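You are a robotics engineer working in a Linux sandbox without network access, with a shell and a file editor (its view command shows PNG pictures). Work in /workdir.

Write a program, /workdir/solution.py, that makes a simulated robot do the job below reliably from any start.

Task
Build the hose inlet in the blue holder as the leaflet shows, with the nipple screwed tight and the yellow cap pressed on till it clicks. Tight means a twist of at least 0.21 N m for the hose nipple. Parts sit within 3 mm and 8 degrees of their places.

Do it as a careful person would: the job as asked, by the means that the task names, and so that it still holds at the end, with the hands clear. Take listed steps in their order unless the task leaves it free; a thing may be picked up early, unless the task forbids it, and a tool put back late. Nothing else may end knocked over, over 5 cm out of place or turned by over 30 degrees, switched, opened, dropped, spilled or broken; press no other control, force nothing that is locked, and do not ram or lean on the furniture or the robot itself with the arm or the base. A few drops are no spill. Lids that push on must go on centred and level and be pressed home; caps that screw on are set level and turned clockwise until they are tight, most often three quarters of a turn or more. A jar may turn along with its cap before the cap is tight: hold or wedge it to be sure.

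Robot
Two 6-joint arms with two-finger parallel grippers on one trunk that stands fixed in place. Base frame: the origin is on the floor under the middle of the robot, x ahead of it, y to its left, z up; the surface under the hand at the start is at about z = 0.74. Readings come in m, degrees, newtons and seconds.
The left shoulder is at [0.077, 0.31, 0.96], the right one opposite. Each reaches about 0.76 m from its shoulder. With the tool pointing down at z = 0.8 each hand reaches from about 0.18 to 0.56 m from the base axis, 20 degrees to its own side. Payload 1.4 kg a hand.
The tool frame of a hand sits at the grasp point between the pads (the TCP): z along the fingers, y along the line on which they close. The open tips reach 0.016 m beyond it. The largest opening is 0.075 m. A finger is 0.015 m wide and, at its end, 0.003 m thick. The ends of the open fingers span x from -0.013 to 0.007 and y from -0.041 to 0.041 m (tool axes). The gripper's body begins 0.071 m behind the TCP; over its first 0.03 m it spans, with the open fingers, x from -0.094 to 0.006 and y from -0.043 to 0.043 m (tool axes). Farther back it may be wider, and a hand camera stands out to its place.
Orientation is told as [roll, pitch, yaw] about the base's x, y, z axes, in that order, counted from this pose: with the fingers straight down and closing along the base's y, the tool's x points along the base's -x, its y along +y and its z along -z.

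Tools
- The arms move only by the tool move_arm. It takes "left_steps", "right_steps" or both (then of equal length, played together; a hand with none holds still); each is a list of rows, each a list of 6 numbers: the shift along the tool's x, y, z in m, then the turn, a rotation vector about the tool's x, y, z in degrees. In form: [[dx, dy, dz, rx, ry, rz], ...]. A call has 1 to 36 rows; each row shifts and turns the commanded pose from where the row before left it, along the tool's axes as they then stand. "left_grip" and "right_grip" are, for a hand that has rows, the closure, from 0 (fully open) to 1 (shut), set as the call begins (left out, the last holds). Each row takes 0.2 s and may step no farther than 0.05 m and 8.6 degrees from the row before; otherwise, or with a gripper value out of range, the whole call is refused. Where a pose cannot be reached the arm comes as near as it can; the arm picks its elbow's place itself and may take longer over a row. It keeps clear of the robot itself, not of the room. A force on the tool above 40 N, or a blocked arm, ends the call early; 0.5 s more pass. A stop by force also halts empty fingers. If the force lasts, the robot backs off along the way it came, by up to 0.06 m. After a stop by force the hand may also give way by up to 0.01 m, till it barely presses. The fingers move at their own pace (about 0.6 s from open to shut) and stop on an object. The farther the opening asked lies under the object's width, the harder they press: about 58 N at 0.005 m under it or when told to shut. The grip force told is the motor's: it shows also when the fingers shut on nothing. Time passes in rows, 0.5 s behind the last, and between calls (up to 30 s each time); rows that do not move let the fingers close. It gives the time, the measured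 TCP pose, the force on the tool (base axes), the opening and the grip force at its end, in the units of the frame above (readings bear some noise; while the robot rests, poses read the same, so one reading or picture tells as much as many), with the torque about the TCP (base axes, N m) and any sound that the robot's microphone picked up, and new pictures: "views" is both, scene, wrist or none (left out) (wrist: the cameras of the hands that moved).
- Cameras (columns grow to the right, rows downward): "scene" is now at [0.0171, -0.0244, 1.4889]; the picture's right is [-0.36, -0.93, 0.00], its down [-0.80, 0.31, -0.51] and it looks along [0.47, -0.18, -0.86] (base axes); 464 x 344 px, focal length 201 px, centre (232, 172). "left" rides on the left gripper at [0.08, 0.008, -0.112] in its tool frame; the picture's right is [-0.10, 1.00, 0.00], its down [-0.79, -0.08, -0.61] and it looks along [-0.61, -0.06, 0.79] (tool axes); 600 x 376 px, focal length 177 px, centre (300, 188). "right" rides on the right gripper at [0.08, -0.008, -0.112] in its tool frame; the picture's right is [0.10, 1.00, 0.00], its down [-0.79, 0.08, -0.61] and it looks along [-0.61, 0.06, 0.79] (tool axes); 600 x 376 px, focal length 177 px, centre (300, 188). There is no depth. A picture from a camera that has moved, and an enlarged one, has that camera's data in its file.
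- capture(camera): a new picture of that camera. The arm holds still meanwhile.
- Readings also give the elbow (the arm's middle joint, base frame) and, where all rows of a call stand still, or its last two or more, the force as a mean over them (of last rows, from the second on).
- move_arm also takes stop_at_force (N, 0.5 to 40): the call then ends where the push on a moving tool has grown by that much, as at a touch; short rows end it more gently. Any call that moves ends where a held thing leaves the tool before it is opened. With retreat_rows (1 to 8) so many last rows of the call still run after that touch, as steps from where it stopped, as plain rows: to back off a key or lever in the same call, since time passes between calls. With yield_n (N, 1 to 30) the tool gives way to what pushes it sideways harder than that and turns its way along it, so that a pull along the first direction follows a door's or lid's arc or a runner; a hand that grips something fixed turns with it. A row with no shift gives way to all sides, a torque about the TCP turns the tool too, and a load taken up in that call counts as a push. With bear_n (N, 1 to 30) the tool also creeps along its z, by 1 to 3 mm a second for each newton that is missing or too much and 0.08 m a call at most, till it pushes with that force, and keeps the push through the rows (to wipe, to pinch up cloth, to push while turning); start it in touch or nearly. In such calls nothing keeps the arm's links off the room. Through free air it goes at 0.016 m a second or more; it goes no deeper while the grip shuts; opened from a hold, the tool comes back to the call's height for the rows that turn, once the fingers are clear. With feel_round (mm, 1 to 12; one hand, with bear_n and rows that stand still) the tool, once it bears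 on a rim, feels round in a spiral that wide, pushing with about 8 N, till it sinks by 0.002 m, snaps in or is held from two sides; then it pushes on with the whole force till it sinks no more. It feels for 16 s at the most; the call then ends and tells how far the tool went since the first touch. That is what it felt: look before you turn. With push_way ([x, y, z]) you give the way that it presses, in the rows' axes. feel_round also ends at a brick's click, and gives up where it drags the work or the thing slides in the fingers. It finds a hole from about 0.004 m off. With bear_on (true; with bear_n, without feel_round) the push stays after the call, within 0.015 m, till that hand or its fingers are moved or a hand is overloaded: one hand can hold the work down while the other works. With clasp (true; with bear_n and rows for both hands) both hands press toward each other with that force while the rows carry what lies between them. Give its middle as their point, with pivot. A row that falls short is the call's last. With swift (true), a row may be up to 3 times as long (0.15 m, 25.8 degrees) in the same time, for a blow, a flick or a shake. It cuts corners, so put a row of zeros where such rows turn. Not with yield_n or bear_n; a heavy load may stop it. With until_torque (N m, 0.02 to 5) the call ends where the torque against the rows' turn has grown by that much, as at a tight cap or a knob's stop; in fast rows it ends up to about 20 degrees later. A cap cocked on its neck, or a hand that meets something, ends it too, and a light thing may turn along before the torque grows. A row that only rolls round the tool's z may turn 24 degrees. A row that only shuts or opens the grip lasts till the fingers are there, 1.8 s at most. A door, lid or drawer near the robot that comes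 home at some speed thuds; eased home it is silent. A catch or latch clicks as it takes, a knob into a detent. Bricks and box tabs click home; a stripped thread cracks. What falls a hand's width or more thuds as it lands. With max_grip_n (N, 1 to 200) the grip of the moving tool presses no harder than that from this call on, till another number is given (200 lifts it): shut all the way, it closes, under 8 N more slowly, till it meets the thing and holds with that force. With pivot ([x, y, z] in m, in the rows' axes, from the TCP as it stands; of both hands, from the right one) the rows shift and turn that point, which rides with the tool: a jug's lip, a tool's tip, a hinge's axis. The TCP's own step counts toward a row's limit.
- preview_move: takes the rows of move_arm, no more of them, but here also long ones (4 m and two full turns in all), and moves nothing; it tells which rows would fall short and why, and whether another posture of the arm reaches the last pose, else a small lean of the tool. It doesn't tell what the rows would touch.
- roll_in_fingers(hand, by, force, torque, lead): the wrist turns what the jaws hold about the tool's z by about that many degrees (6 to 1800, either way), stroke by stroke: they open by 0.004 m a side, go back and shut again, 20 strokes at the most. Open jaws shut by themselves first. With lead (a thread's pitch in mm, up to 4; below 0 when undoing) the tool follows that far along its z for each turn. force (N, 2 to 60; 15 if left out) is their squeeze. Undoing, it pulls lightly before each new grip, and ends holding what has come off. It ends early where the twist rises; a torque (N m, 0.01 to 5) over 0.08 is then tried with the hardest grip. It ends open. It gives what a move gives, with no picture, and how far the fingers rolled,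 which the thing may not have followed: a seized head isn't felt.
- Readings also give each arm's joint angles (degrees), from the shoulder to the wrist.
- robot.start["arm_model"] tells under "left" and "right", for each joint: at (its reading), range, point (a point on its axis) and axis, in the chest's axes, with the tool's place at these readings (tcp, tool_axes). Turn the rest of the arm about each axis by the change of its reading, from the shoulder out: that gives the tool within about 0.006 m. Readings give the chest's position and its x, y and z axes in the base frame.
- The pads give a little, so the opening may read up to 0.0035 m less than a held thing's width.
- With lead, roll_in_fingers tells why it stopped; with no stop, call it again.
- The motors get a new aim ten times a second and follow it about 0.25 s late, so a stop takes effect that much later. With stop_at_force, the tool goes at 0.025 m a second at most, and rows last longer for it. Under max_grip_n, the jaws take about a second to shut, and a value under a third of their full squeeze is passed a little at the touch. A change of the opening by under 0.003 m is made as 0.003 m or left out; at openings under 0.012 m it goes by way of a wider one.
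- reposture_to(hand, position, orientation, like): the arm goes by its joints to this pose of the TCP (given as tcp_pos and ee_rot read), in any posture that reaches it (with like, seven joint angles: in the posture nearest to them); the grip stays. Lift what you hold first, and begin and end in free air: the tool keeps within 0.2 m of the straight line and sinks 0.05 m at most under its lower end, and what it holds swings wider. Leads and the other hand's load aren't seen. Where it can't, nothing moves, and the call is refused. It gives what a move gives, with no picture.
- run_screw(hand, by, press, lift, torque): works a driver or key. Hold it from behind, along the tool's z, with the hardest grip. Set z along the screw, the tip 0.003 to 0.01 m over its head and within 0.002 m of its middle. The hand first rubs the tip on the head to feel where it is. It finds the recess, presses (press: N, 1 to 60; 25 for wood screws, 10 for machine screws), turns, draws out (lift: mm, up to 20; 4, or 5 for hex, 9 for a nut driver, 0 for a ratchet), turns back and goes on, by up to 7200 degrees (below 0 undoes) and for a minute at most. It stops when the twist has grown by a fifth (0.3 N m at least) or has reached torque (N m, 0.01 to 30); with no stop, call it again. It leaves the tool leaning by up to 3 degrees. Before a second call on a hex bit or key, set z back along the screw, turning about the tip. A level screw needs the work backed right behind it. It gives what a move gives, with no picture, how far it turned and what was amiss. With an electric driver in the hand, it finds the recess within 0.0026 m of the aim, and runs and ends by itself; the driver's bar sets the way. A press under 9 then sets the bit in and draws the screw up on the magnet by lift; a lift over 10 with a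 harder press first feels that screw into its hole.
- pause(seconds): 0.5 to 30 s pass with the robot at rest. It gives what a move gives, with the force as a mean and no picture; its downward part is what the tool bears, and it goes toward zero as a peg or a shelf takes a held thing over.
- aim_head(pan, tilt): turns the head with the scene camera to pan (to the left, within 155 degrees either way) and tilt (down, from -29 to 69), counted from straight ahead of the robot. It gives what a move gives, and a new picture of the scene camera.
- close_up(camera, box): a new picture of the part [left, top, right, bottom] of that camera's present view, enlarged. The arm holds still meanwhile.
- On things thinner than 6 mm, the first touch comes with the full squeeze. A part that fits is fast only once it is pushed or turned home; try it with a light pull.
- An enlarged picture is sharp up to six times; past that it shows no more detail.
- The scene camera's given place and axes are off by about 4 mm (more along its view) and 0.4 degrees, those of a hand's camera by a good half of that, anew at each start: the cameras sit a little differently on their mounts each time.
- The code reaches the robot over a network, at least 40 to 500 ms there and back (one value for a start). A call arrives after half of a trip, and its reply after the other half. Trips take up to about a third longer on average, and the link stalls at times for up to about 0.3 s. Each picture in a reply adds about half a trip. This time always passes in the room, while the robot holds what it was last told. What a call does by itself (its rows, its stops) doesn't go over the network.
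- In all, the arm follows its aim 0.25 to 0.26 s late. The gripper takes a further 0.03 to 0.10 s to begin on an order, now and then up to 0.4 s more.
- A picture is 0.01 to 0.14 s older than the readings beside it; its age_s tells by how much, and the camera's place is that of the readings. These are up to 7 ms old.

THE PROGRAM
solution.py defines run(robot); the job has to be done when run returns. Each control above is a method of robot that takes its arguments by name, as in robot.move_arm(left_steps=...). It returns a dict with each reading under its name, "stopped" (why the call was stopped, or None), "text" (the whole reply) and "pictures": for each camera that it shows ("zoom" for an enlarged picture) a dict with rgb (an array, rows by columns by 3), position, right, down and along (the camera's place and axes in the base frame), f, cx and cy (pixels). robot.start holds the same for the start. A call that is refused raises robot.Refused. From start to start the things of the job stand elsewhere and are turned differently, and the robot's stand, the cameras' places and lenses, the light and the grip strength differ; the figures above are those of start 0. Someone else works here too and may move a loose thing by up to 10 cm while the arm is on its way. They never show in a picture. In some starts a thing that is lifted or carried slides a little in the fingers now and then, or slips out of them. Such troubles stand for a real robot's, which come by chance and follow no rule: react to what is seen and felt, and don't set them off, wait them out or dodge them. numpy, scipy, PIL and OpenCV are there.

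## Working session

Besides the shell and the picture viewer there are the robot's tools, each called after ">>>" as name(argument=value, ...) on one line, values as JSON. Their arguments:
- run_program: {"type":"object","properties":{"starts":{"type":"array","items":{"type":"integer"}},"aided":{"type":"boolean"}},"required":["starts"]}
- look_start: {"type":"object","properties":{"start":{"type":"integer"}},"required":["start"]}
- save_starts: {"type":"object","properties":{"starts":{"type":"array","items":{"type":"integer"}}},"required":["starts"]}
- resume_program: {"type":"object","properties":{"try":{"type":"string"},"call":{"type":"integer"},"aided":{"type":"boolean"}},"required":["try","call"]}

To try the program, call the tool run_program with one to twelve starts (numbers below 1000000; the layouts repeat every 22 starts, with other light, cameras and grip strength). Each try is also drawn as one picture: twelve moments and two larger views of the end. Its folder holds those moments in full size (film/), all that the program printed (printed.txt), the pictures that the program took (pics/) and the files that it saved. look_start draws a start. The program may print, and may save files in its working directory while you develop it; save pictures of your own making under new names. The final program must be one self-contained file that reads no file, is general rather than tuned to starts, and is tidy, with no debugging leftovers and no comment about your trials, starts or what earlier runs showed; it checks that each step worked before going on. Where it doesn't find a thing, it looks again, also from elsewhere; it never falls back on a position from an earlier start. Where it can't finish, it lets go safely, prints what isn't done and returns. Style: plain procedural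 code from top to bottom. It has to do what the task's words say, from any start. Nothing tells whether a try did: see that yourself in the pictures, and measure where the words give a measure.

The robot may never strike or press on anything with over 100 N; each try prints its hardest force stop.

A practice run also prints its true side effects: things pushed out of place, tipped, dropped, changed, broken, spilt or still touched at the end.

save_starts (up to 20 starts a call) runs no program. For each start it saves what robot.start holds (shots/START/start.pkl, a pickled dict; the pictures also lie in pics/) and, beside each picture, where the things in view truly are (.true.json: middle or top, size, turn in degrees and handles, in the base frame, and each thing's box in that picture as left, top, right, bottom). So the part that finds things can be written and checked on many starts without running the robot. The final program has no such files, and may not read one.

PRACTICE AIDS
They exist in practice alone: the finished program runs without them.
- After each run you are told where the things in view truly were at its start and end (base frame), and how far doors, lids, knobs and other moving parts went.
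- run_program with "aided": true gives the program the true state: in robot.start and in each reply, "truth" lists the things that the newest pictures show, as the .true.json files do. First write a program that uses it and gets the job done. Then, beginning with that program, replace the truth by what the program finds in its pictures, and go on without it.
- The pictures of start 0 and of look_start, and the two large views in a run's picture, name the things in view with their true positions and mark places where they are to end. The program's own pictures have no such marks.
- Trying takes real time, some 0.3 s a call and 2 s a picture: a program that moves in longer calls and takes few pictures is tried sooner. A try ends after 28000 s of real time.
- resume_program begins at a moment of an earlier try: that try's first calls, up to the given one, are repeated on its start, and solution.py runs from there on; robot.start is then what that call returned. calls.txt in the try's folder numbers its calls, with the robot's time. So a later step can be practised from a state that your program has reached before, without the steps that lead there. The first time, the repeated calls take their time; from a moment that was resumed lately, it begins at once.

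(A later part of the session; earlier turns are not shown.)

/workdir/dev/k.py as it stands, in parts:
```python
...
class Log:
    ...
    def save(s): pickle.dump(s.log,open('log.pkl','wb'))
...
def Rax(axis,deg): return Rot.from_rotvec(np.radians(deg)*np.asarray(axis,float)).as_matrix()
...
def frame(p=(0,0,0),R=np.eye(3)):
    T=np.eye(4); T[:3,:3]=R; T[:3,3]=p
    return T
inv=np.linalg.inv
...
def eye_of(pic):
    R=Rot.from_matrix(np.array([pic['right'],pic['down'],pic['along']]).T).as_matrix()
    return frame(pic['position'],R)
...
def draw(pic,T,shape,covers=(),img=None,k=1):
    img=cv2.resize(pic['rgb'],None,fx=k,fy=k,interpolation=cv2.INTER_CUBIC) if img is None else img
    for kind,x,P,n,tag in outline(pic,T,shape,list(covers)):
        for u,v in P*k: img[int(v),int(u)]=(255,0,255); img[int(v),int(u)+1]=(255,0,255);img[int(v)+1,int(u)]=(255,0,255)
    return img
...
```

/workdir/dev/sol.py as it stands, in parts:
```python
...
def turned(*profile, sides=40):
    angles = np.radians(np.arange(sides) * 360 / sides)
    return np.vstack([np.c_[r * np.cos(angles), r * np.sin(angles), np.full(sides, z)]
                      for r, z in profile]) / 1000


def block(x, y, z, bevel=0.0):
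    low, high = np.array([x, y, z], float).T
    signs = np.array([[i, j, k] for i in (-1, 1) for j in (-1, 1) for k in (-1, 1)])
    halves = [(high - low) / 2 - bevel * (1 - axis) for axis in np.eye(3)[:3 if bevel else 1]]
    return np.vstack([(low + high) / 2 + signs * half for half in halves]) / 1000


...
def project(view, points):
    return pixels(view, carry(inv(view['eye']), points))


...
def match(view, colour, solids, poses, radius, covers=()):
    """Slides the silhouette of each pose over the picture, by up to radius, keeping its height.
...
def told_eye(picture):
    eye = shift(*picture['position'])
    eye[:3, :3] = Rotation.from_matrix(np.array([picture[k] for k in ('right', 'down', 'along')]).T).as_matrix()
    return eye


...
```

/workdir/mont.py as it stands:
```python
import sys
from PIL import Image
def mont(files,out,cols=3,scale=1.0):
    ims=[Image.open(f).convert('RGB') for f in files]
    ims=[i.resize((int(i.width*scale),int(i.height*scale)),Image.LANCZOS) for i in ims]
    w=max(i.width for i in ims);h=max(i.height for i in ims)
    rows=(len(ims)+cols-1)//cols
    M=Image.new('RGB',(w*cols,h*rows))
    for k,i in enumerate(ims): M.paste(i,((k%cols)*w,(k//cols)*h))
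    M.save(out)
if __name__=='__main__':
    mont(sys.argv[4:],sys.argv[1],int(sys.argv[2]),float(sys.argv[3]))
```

View /tmp/m1.png

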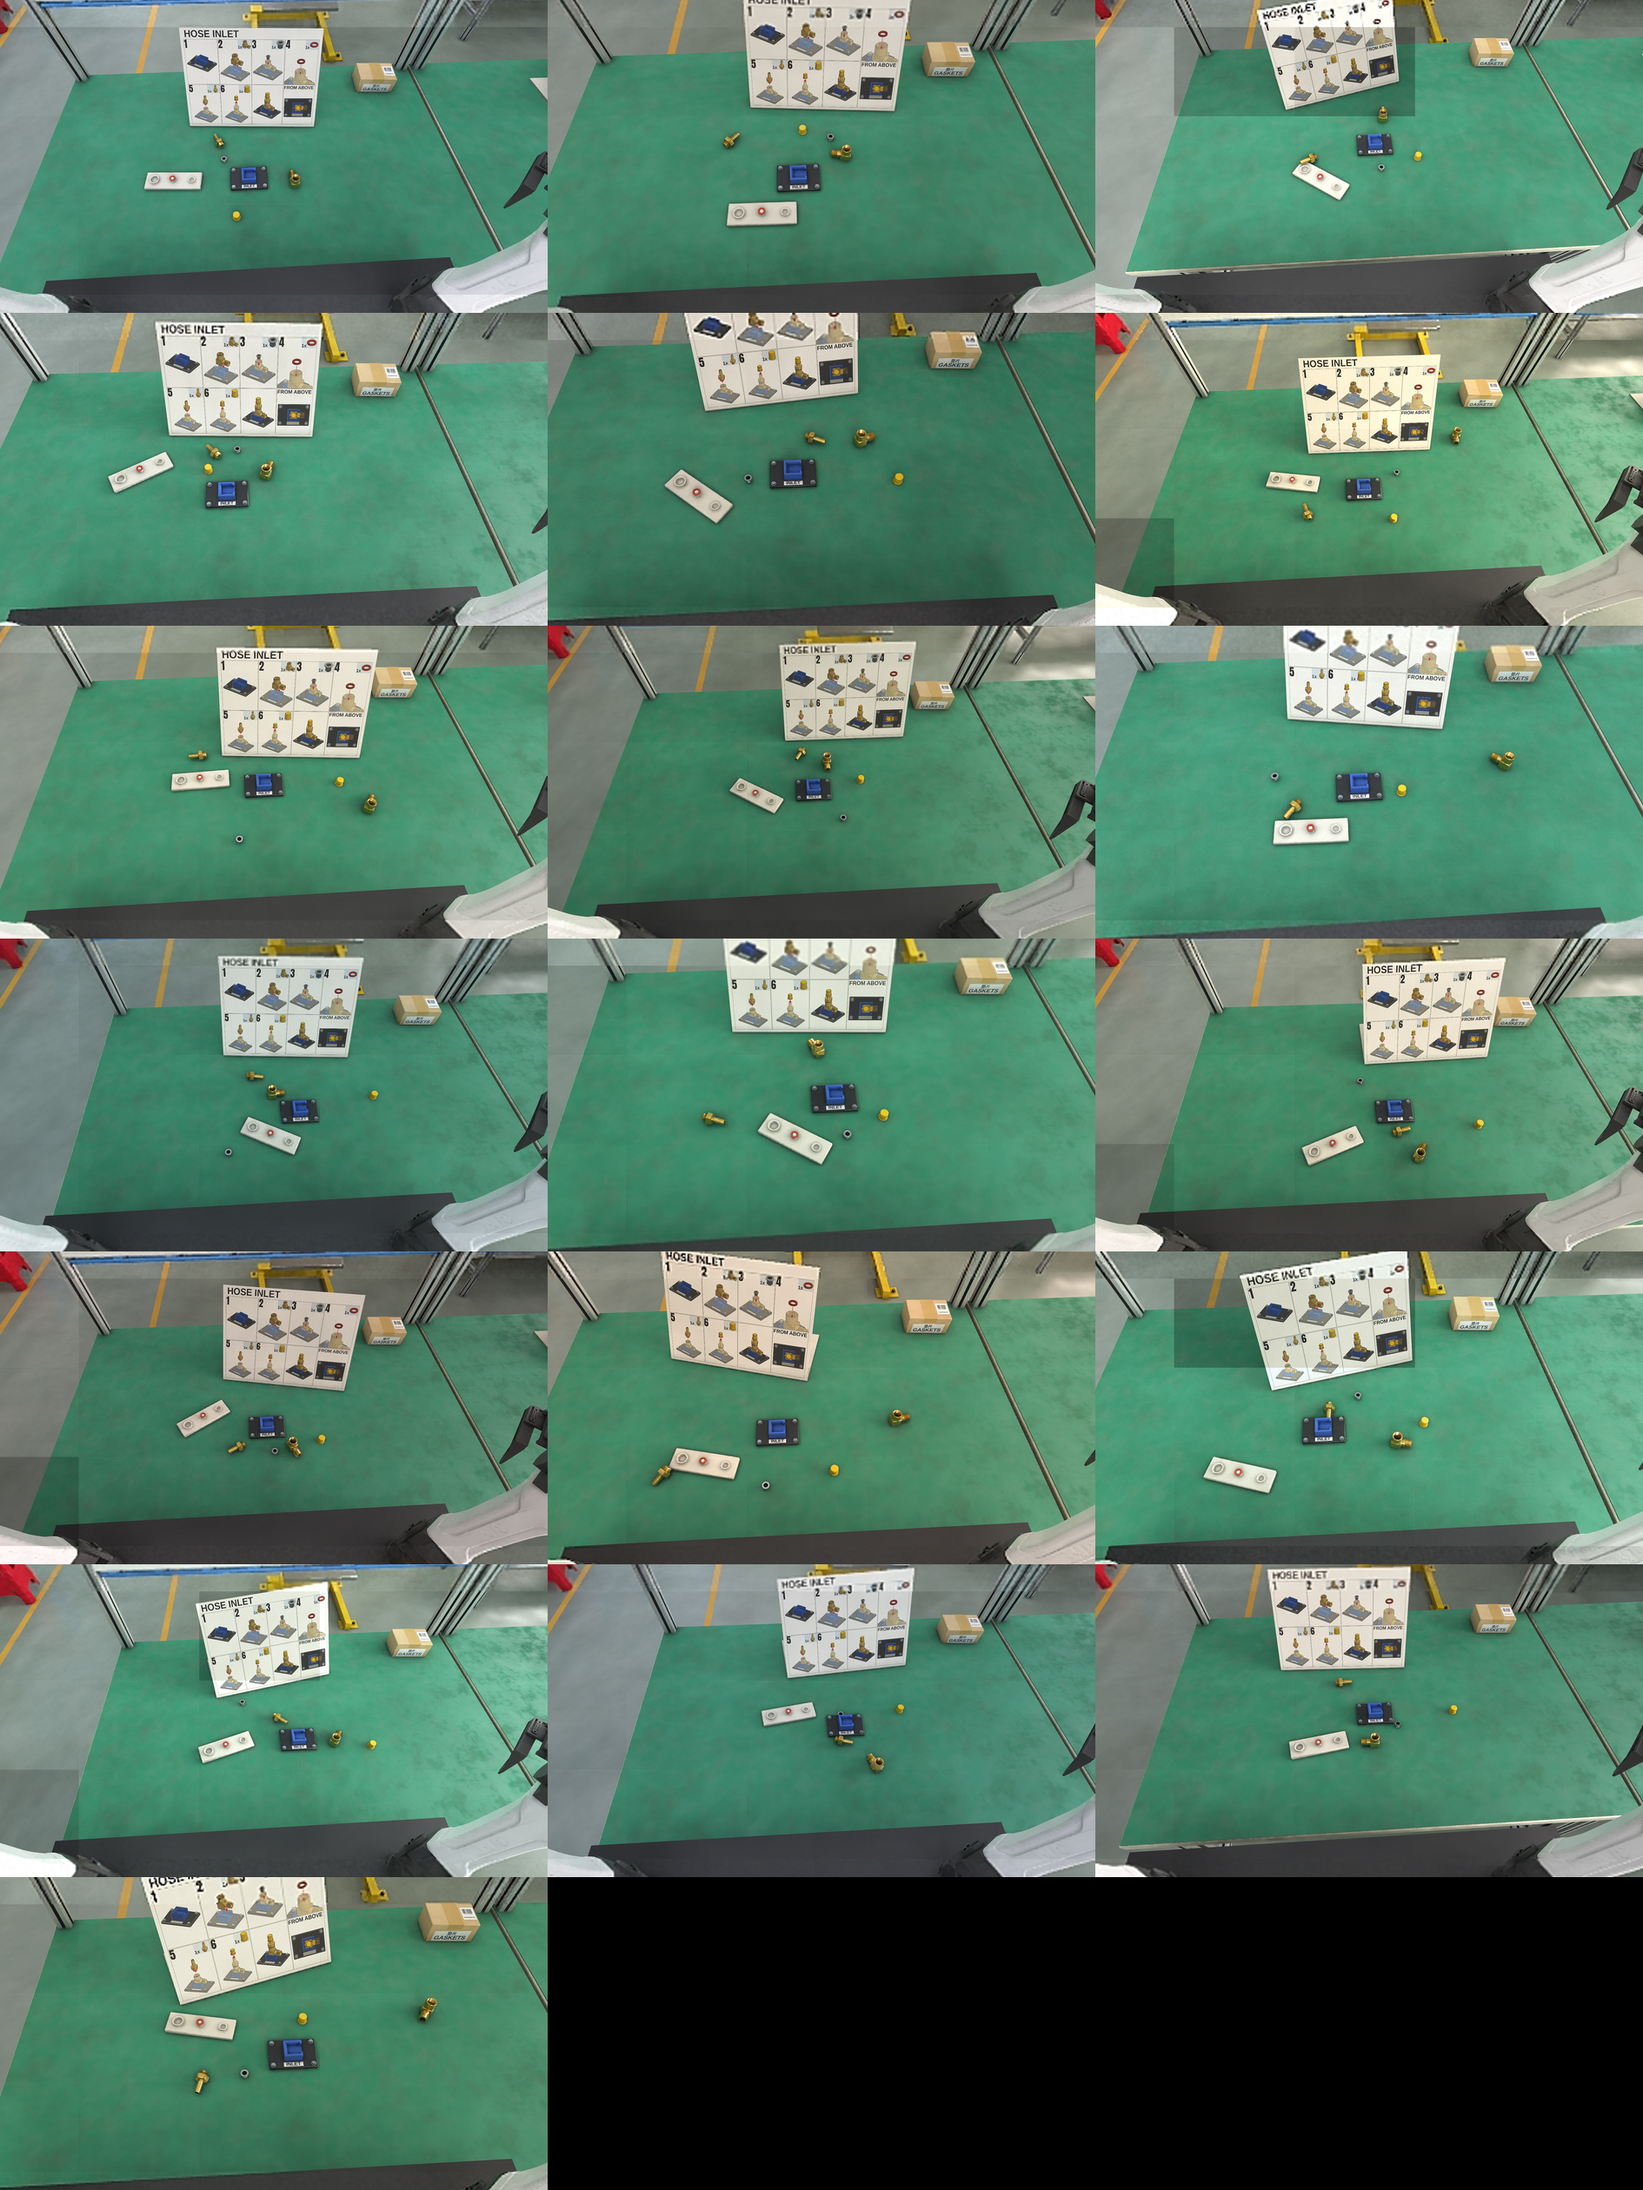

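```bash
cd /workdir; cat > /tmp/a.py <<'E'
import sys; sys.path.insert(0,'dev')
from sol import *
fs=[]
for s,n in [(3,'hose nipple'),(9,'hose nipple'),(14,'hose nipple'),(15,'hose nipple'),(17,'mesh strainer'),(17,'hose nipple'),(18,'mesh strainer'),(0,'hose nipple')]:
    D=pickle.load(open(f'dev/mosaic/{s}.pkl','rb')); v=dict(D['pic'],eye=told_eye(D['pic']))
    t=D['truth'][n]; print(s,t)
    u,w=(project(v,np.array(t['centre']))*6).astype(int)
    cv2.imwrite(f'/tmp/z{len(fs)}.png',cv2.resize(D['M'][w-75:w+75,u-100:u+100,::-1],None,fx=2.3,fy=2.3,interpolation=cv2.INTER_CUBIC)); fs.append(1)
print(D['truth']['inlet parts board'])
E
python3 /tmp/a.py; python3 mont.py /tmp/m2.png 4 1 /tmp/z[0-7].png
```

```text
3 {'name': 'hose nipple', 'centre': [0.498, 0.104, 0.756], 'size': [0.03, 0.026, 0.052], 'yaw': -151.0, 'tilt': 80, 'foot_top_z': [0.738, 0.773]}
9 {'name': 'hose nipple', 'centre': [0.442, 0.108, 0.753], 'size': [0.03, 0.026, 0.052], 'yaw': -128.0, 'tilt': 90, 'foot_top_z': [0.733, 0.772]}
14 {'name': 'hose nipple', 'centre': [0.34, 0.329, 0.752], 'size': [0.03, 0.026, 0.052], 'yaw': -130.0, 'tilt': 106, 'foot_top_z': [0.731, 0.774]}
15 {'name': 'hose nipple', 'centre': [0.501, 0.036, 0.754], 'size': [0.03, 0.026, 0.052], 'yaw': -94.0, 'tilt': 87, 'foot_top_z': [0.74, 0.768]}
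17 {'name': 'mesh strainer', 'centre': [0.531, -0.138, 0.755], 'size': [0.018, 0.017, 0.014], 'yaw': 21.0, 'tilt': 0, 'foot_top_z': [0.748, 0.762]}
17 {'name': 'hose nipple', 'centre': [0.441, -0.138, 0.753], 'size': [0.03, 0.026, 0.052], 'yaw': -16.0, 'tilt': 90, 'foot_top_z': [0.733, 0.772]}
18 {'name': 'mesh strainer', 'centre': [0.503, -0.164, 0.747], 'size': [0.018, 0.017, 0.014], 'yaw': -69.0, 'tilt': 0, 'foot_top_z': [0.74, 0.754]}
0 {'name': 'hose nipple', 'centre': [0.426, -0.035, 0.753], 'size': [0.03, 0.026, 0.052], 'yaw': 34.0, 'tilt': 90, 'foot_top_z': [0.74, 0.766]}
{'name': 'inlet parts board', 'centre': [0.456, 0.179, 0.751], 'size': [0.165, 0.056, 0.022], 'yaw': -129.0, 'tilt': 0, 'foot_top_z': [0.74, 0.762]}
```

View /tmp/m2.png

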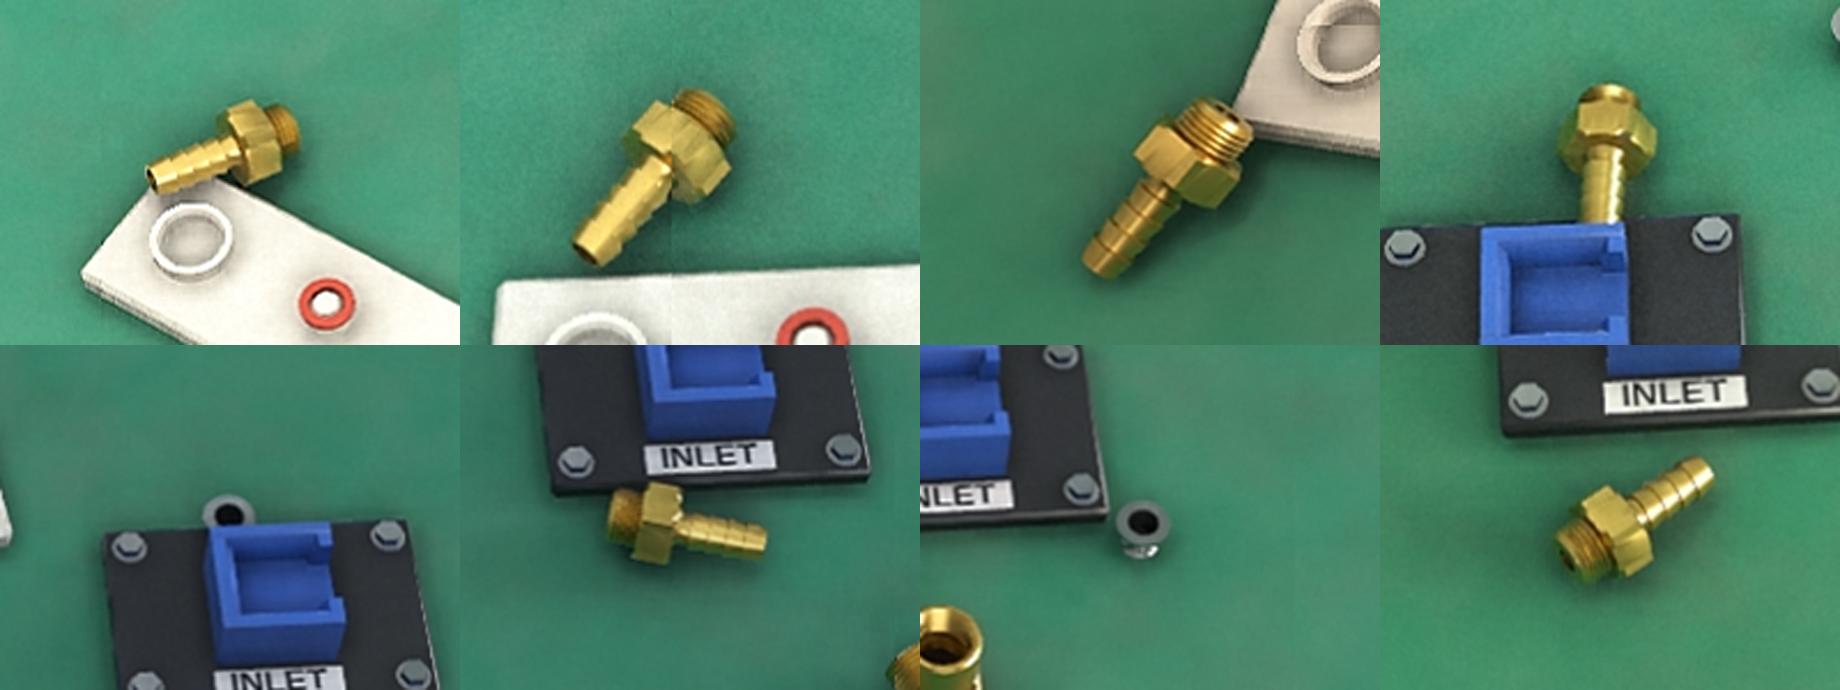

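```bash
cd /workdir; cat > /tmp/a.py <<'E'
import sys; sys.path.insert(0,'dev')
from k import *
from PIL import Image
def Rz(d): return frame((0,0,0),Rax([0,0,1],d))
def leaf(d):
    return [('plate',[np.array([[x,y,z] for x in(-d['w'],d['w']) for y,z in((0,0),(0,3),(d['b'],d['h']),(d['b']+3,d['h']))])/1000],[])]
obs=[]
for s in (6,7,13,15):
    D=pickle.load(open(f'dev/mosaic/{s}.pkl','rb')); p=D['pic']; t=D['truth']['leaflet']
    v=dict(p,rgb=cv2.resize(D['M'],None,fx=1/3,fy=1/3,interpolation=cv2.INTER_AREA),f=p['f']*2,cx=p['cx']*2,cy=p['cy']*2)
    T0=frame((*t['centre'][:2],0.74))@Rz(t['yaw'])@frame((0,-0.0965,0))
    obs.append(dict(pic=v,eye=eye_of(p),T0=T0,spread=[5,5,1,.2,.2,1],covers=[]))
for b in (100,125,150):
    d=dict(w=210,b=b,h=265)
    for j,o in enumerate(obs[:2]): Image.fromarray(draw(o['pic'],inv(o['eye'])@o['T0'],leaf(d))[120:380,330:700]).save(f'/tmp/l_{j}_{b}.png')
def board(d):
    return [('plate',[block((-d['a'],d['a']),(-d['b'],d['b']),(0,d['h']),d['bev'])],[])]
obs=[]
import sol
for s in (0,2,4,9):
    L=pickle.load(open(f'runs/009_start{s}/log.pkl','rb'))
    for i,(n,t,v,c) in enumerate(L['extra']):
        if 'gasket' in n and c is not None and s==2:
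            T=frame((*t['centre'][:2],0.74))@Rz(t['yaw'])
            T=sol.match(v,'red',[turned((9,20),(9,22.4))],[T],0.025)[0][1]
            T=Rz(0)@T@Rz(2)
            sh=[('light',[block((-82.5,82.5),(-28,28),(0,8),1)],[]),('light',[turned((6.5,8),(6.5,20))],[])]+[('light',[turned((r,8),(r,12))+[x/1000,0,0]],[]) for x,r in((55,10),(-55,13))]
            Image.fromarray(draw(v,inv(v['eye'])@T,sh)).save(f'/tmp/l_b{i}.png')
E
python3 /tmp/a.py && python3 mont.py /tmp/m1.png 3 1.5 /tmp/l_0_*.png /tmp/l_1_*.png && python3 mont.py /tmp/m2.png 2 1 /tmp/l_b*.png && python3 mont.py /tmp/m3.png 1 1 /tmp/m1.png /tmp/m2.png
```

```text
(no output)
```

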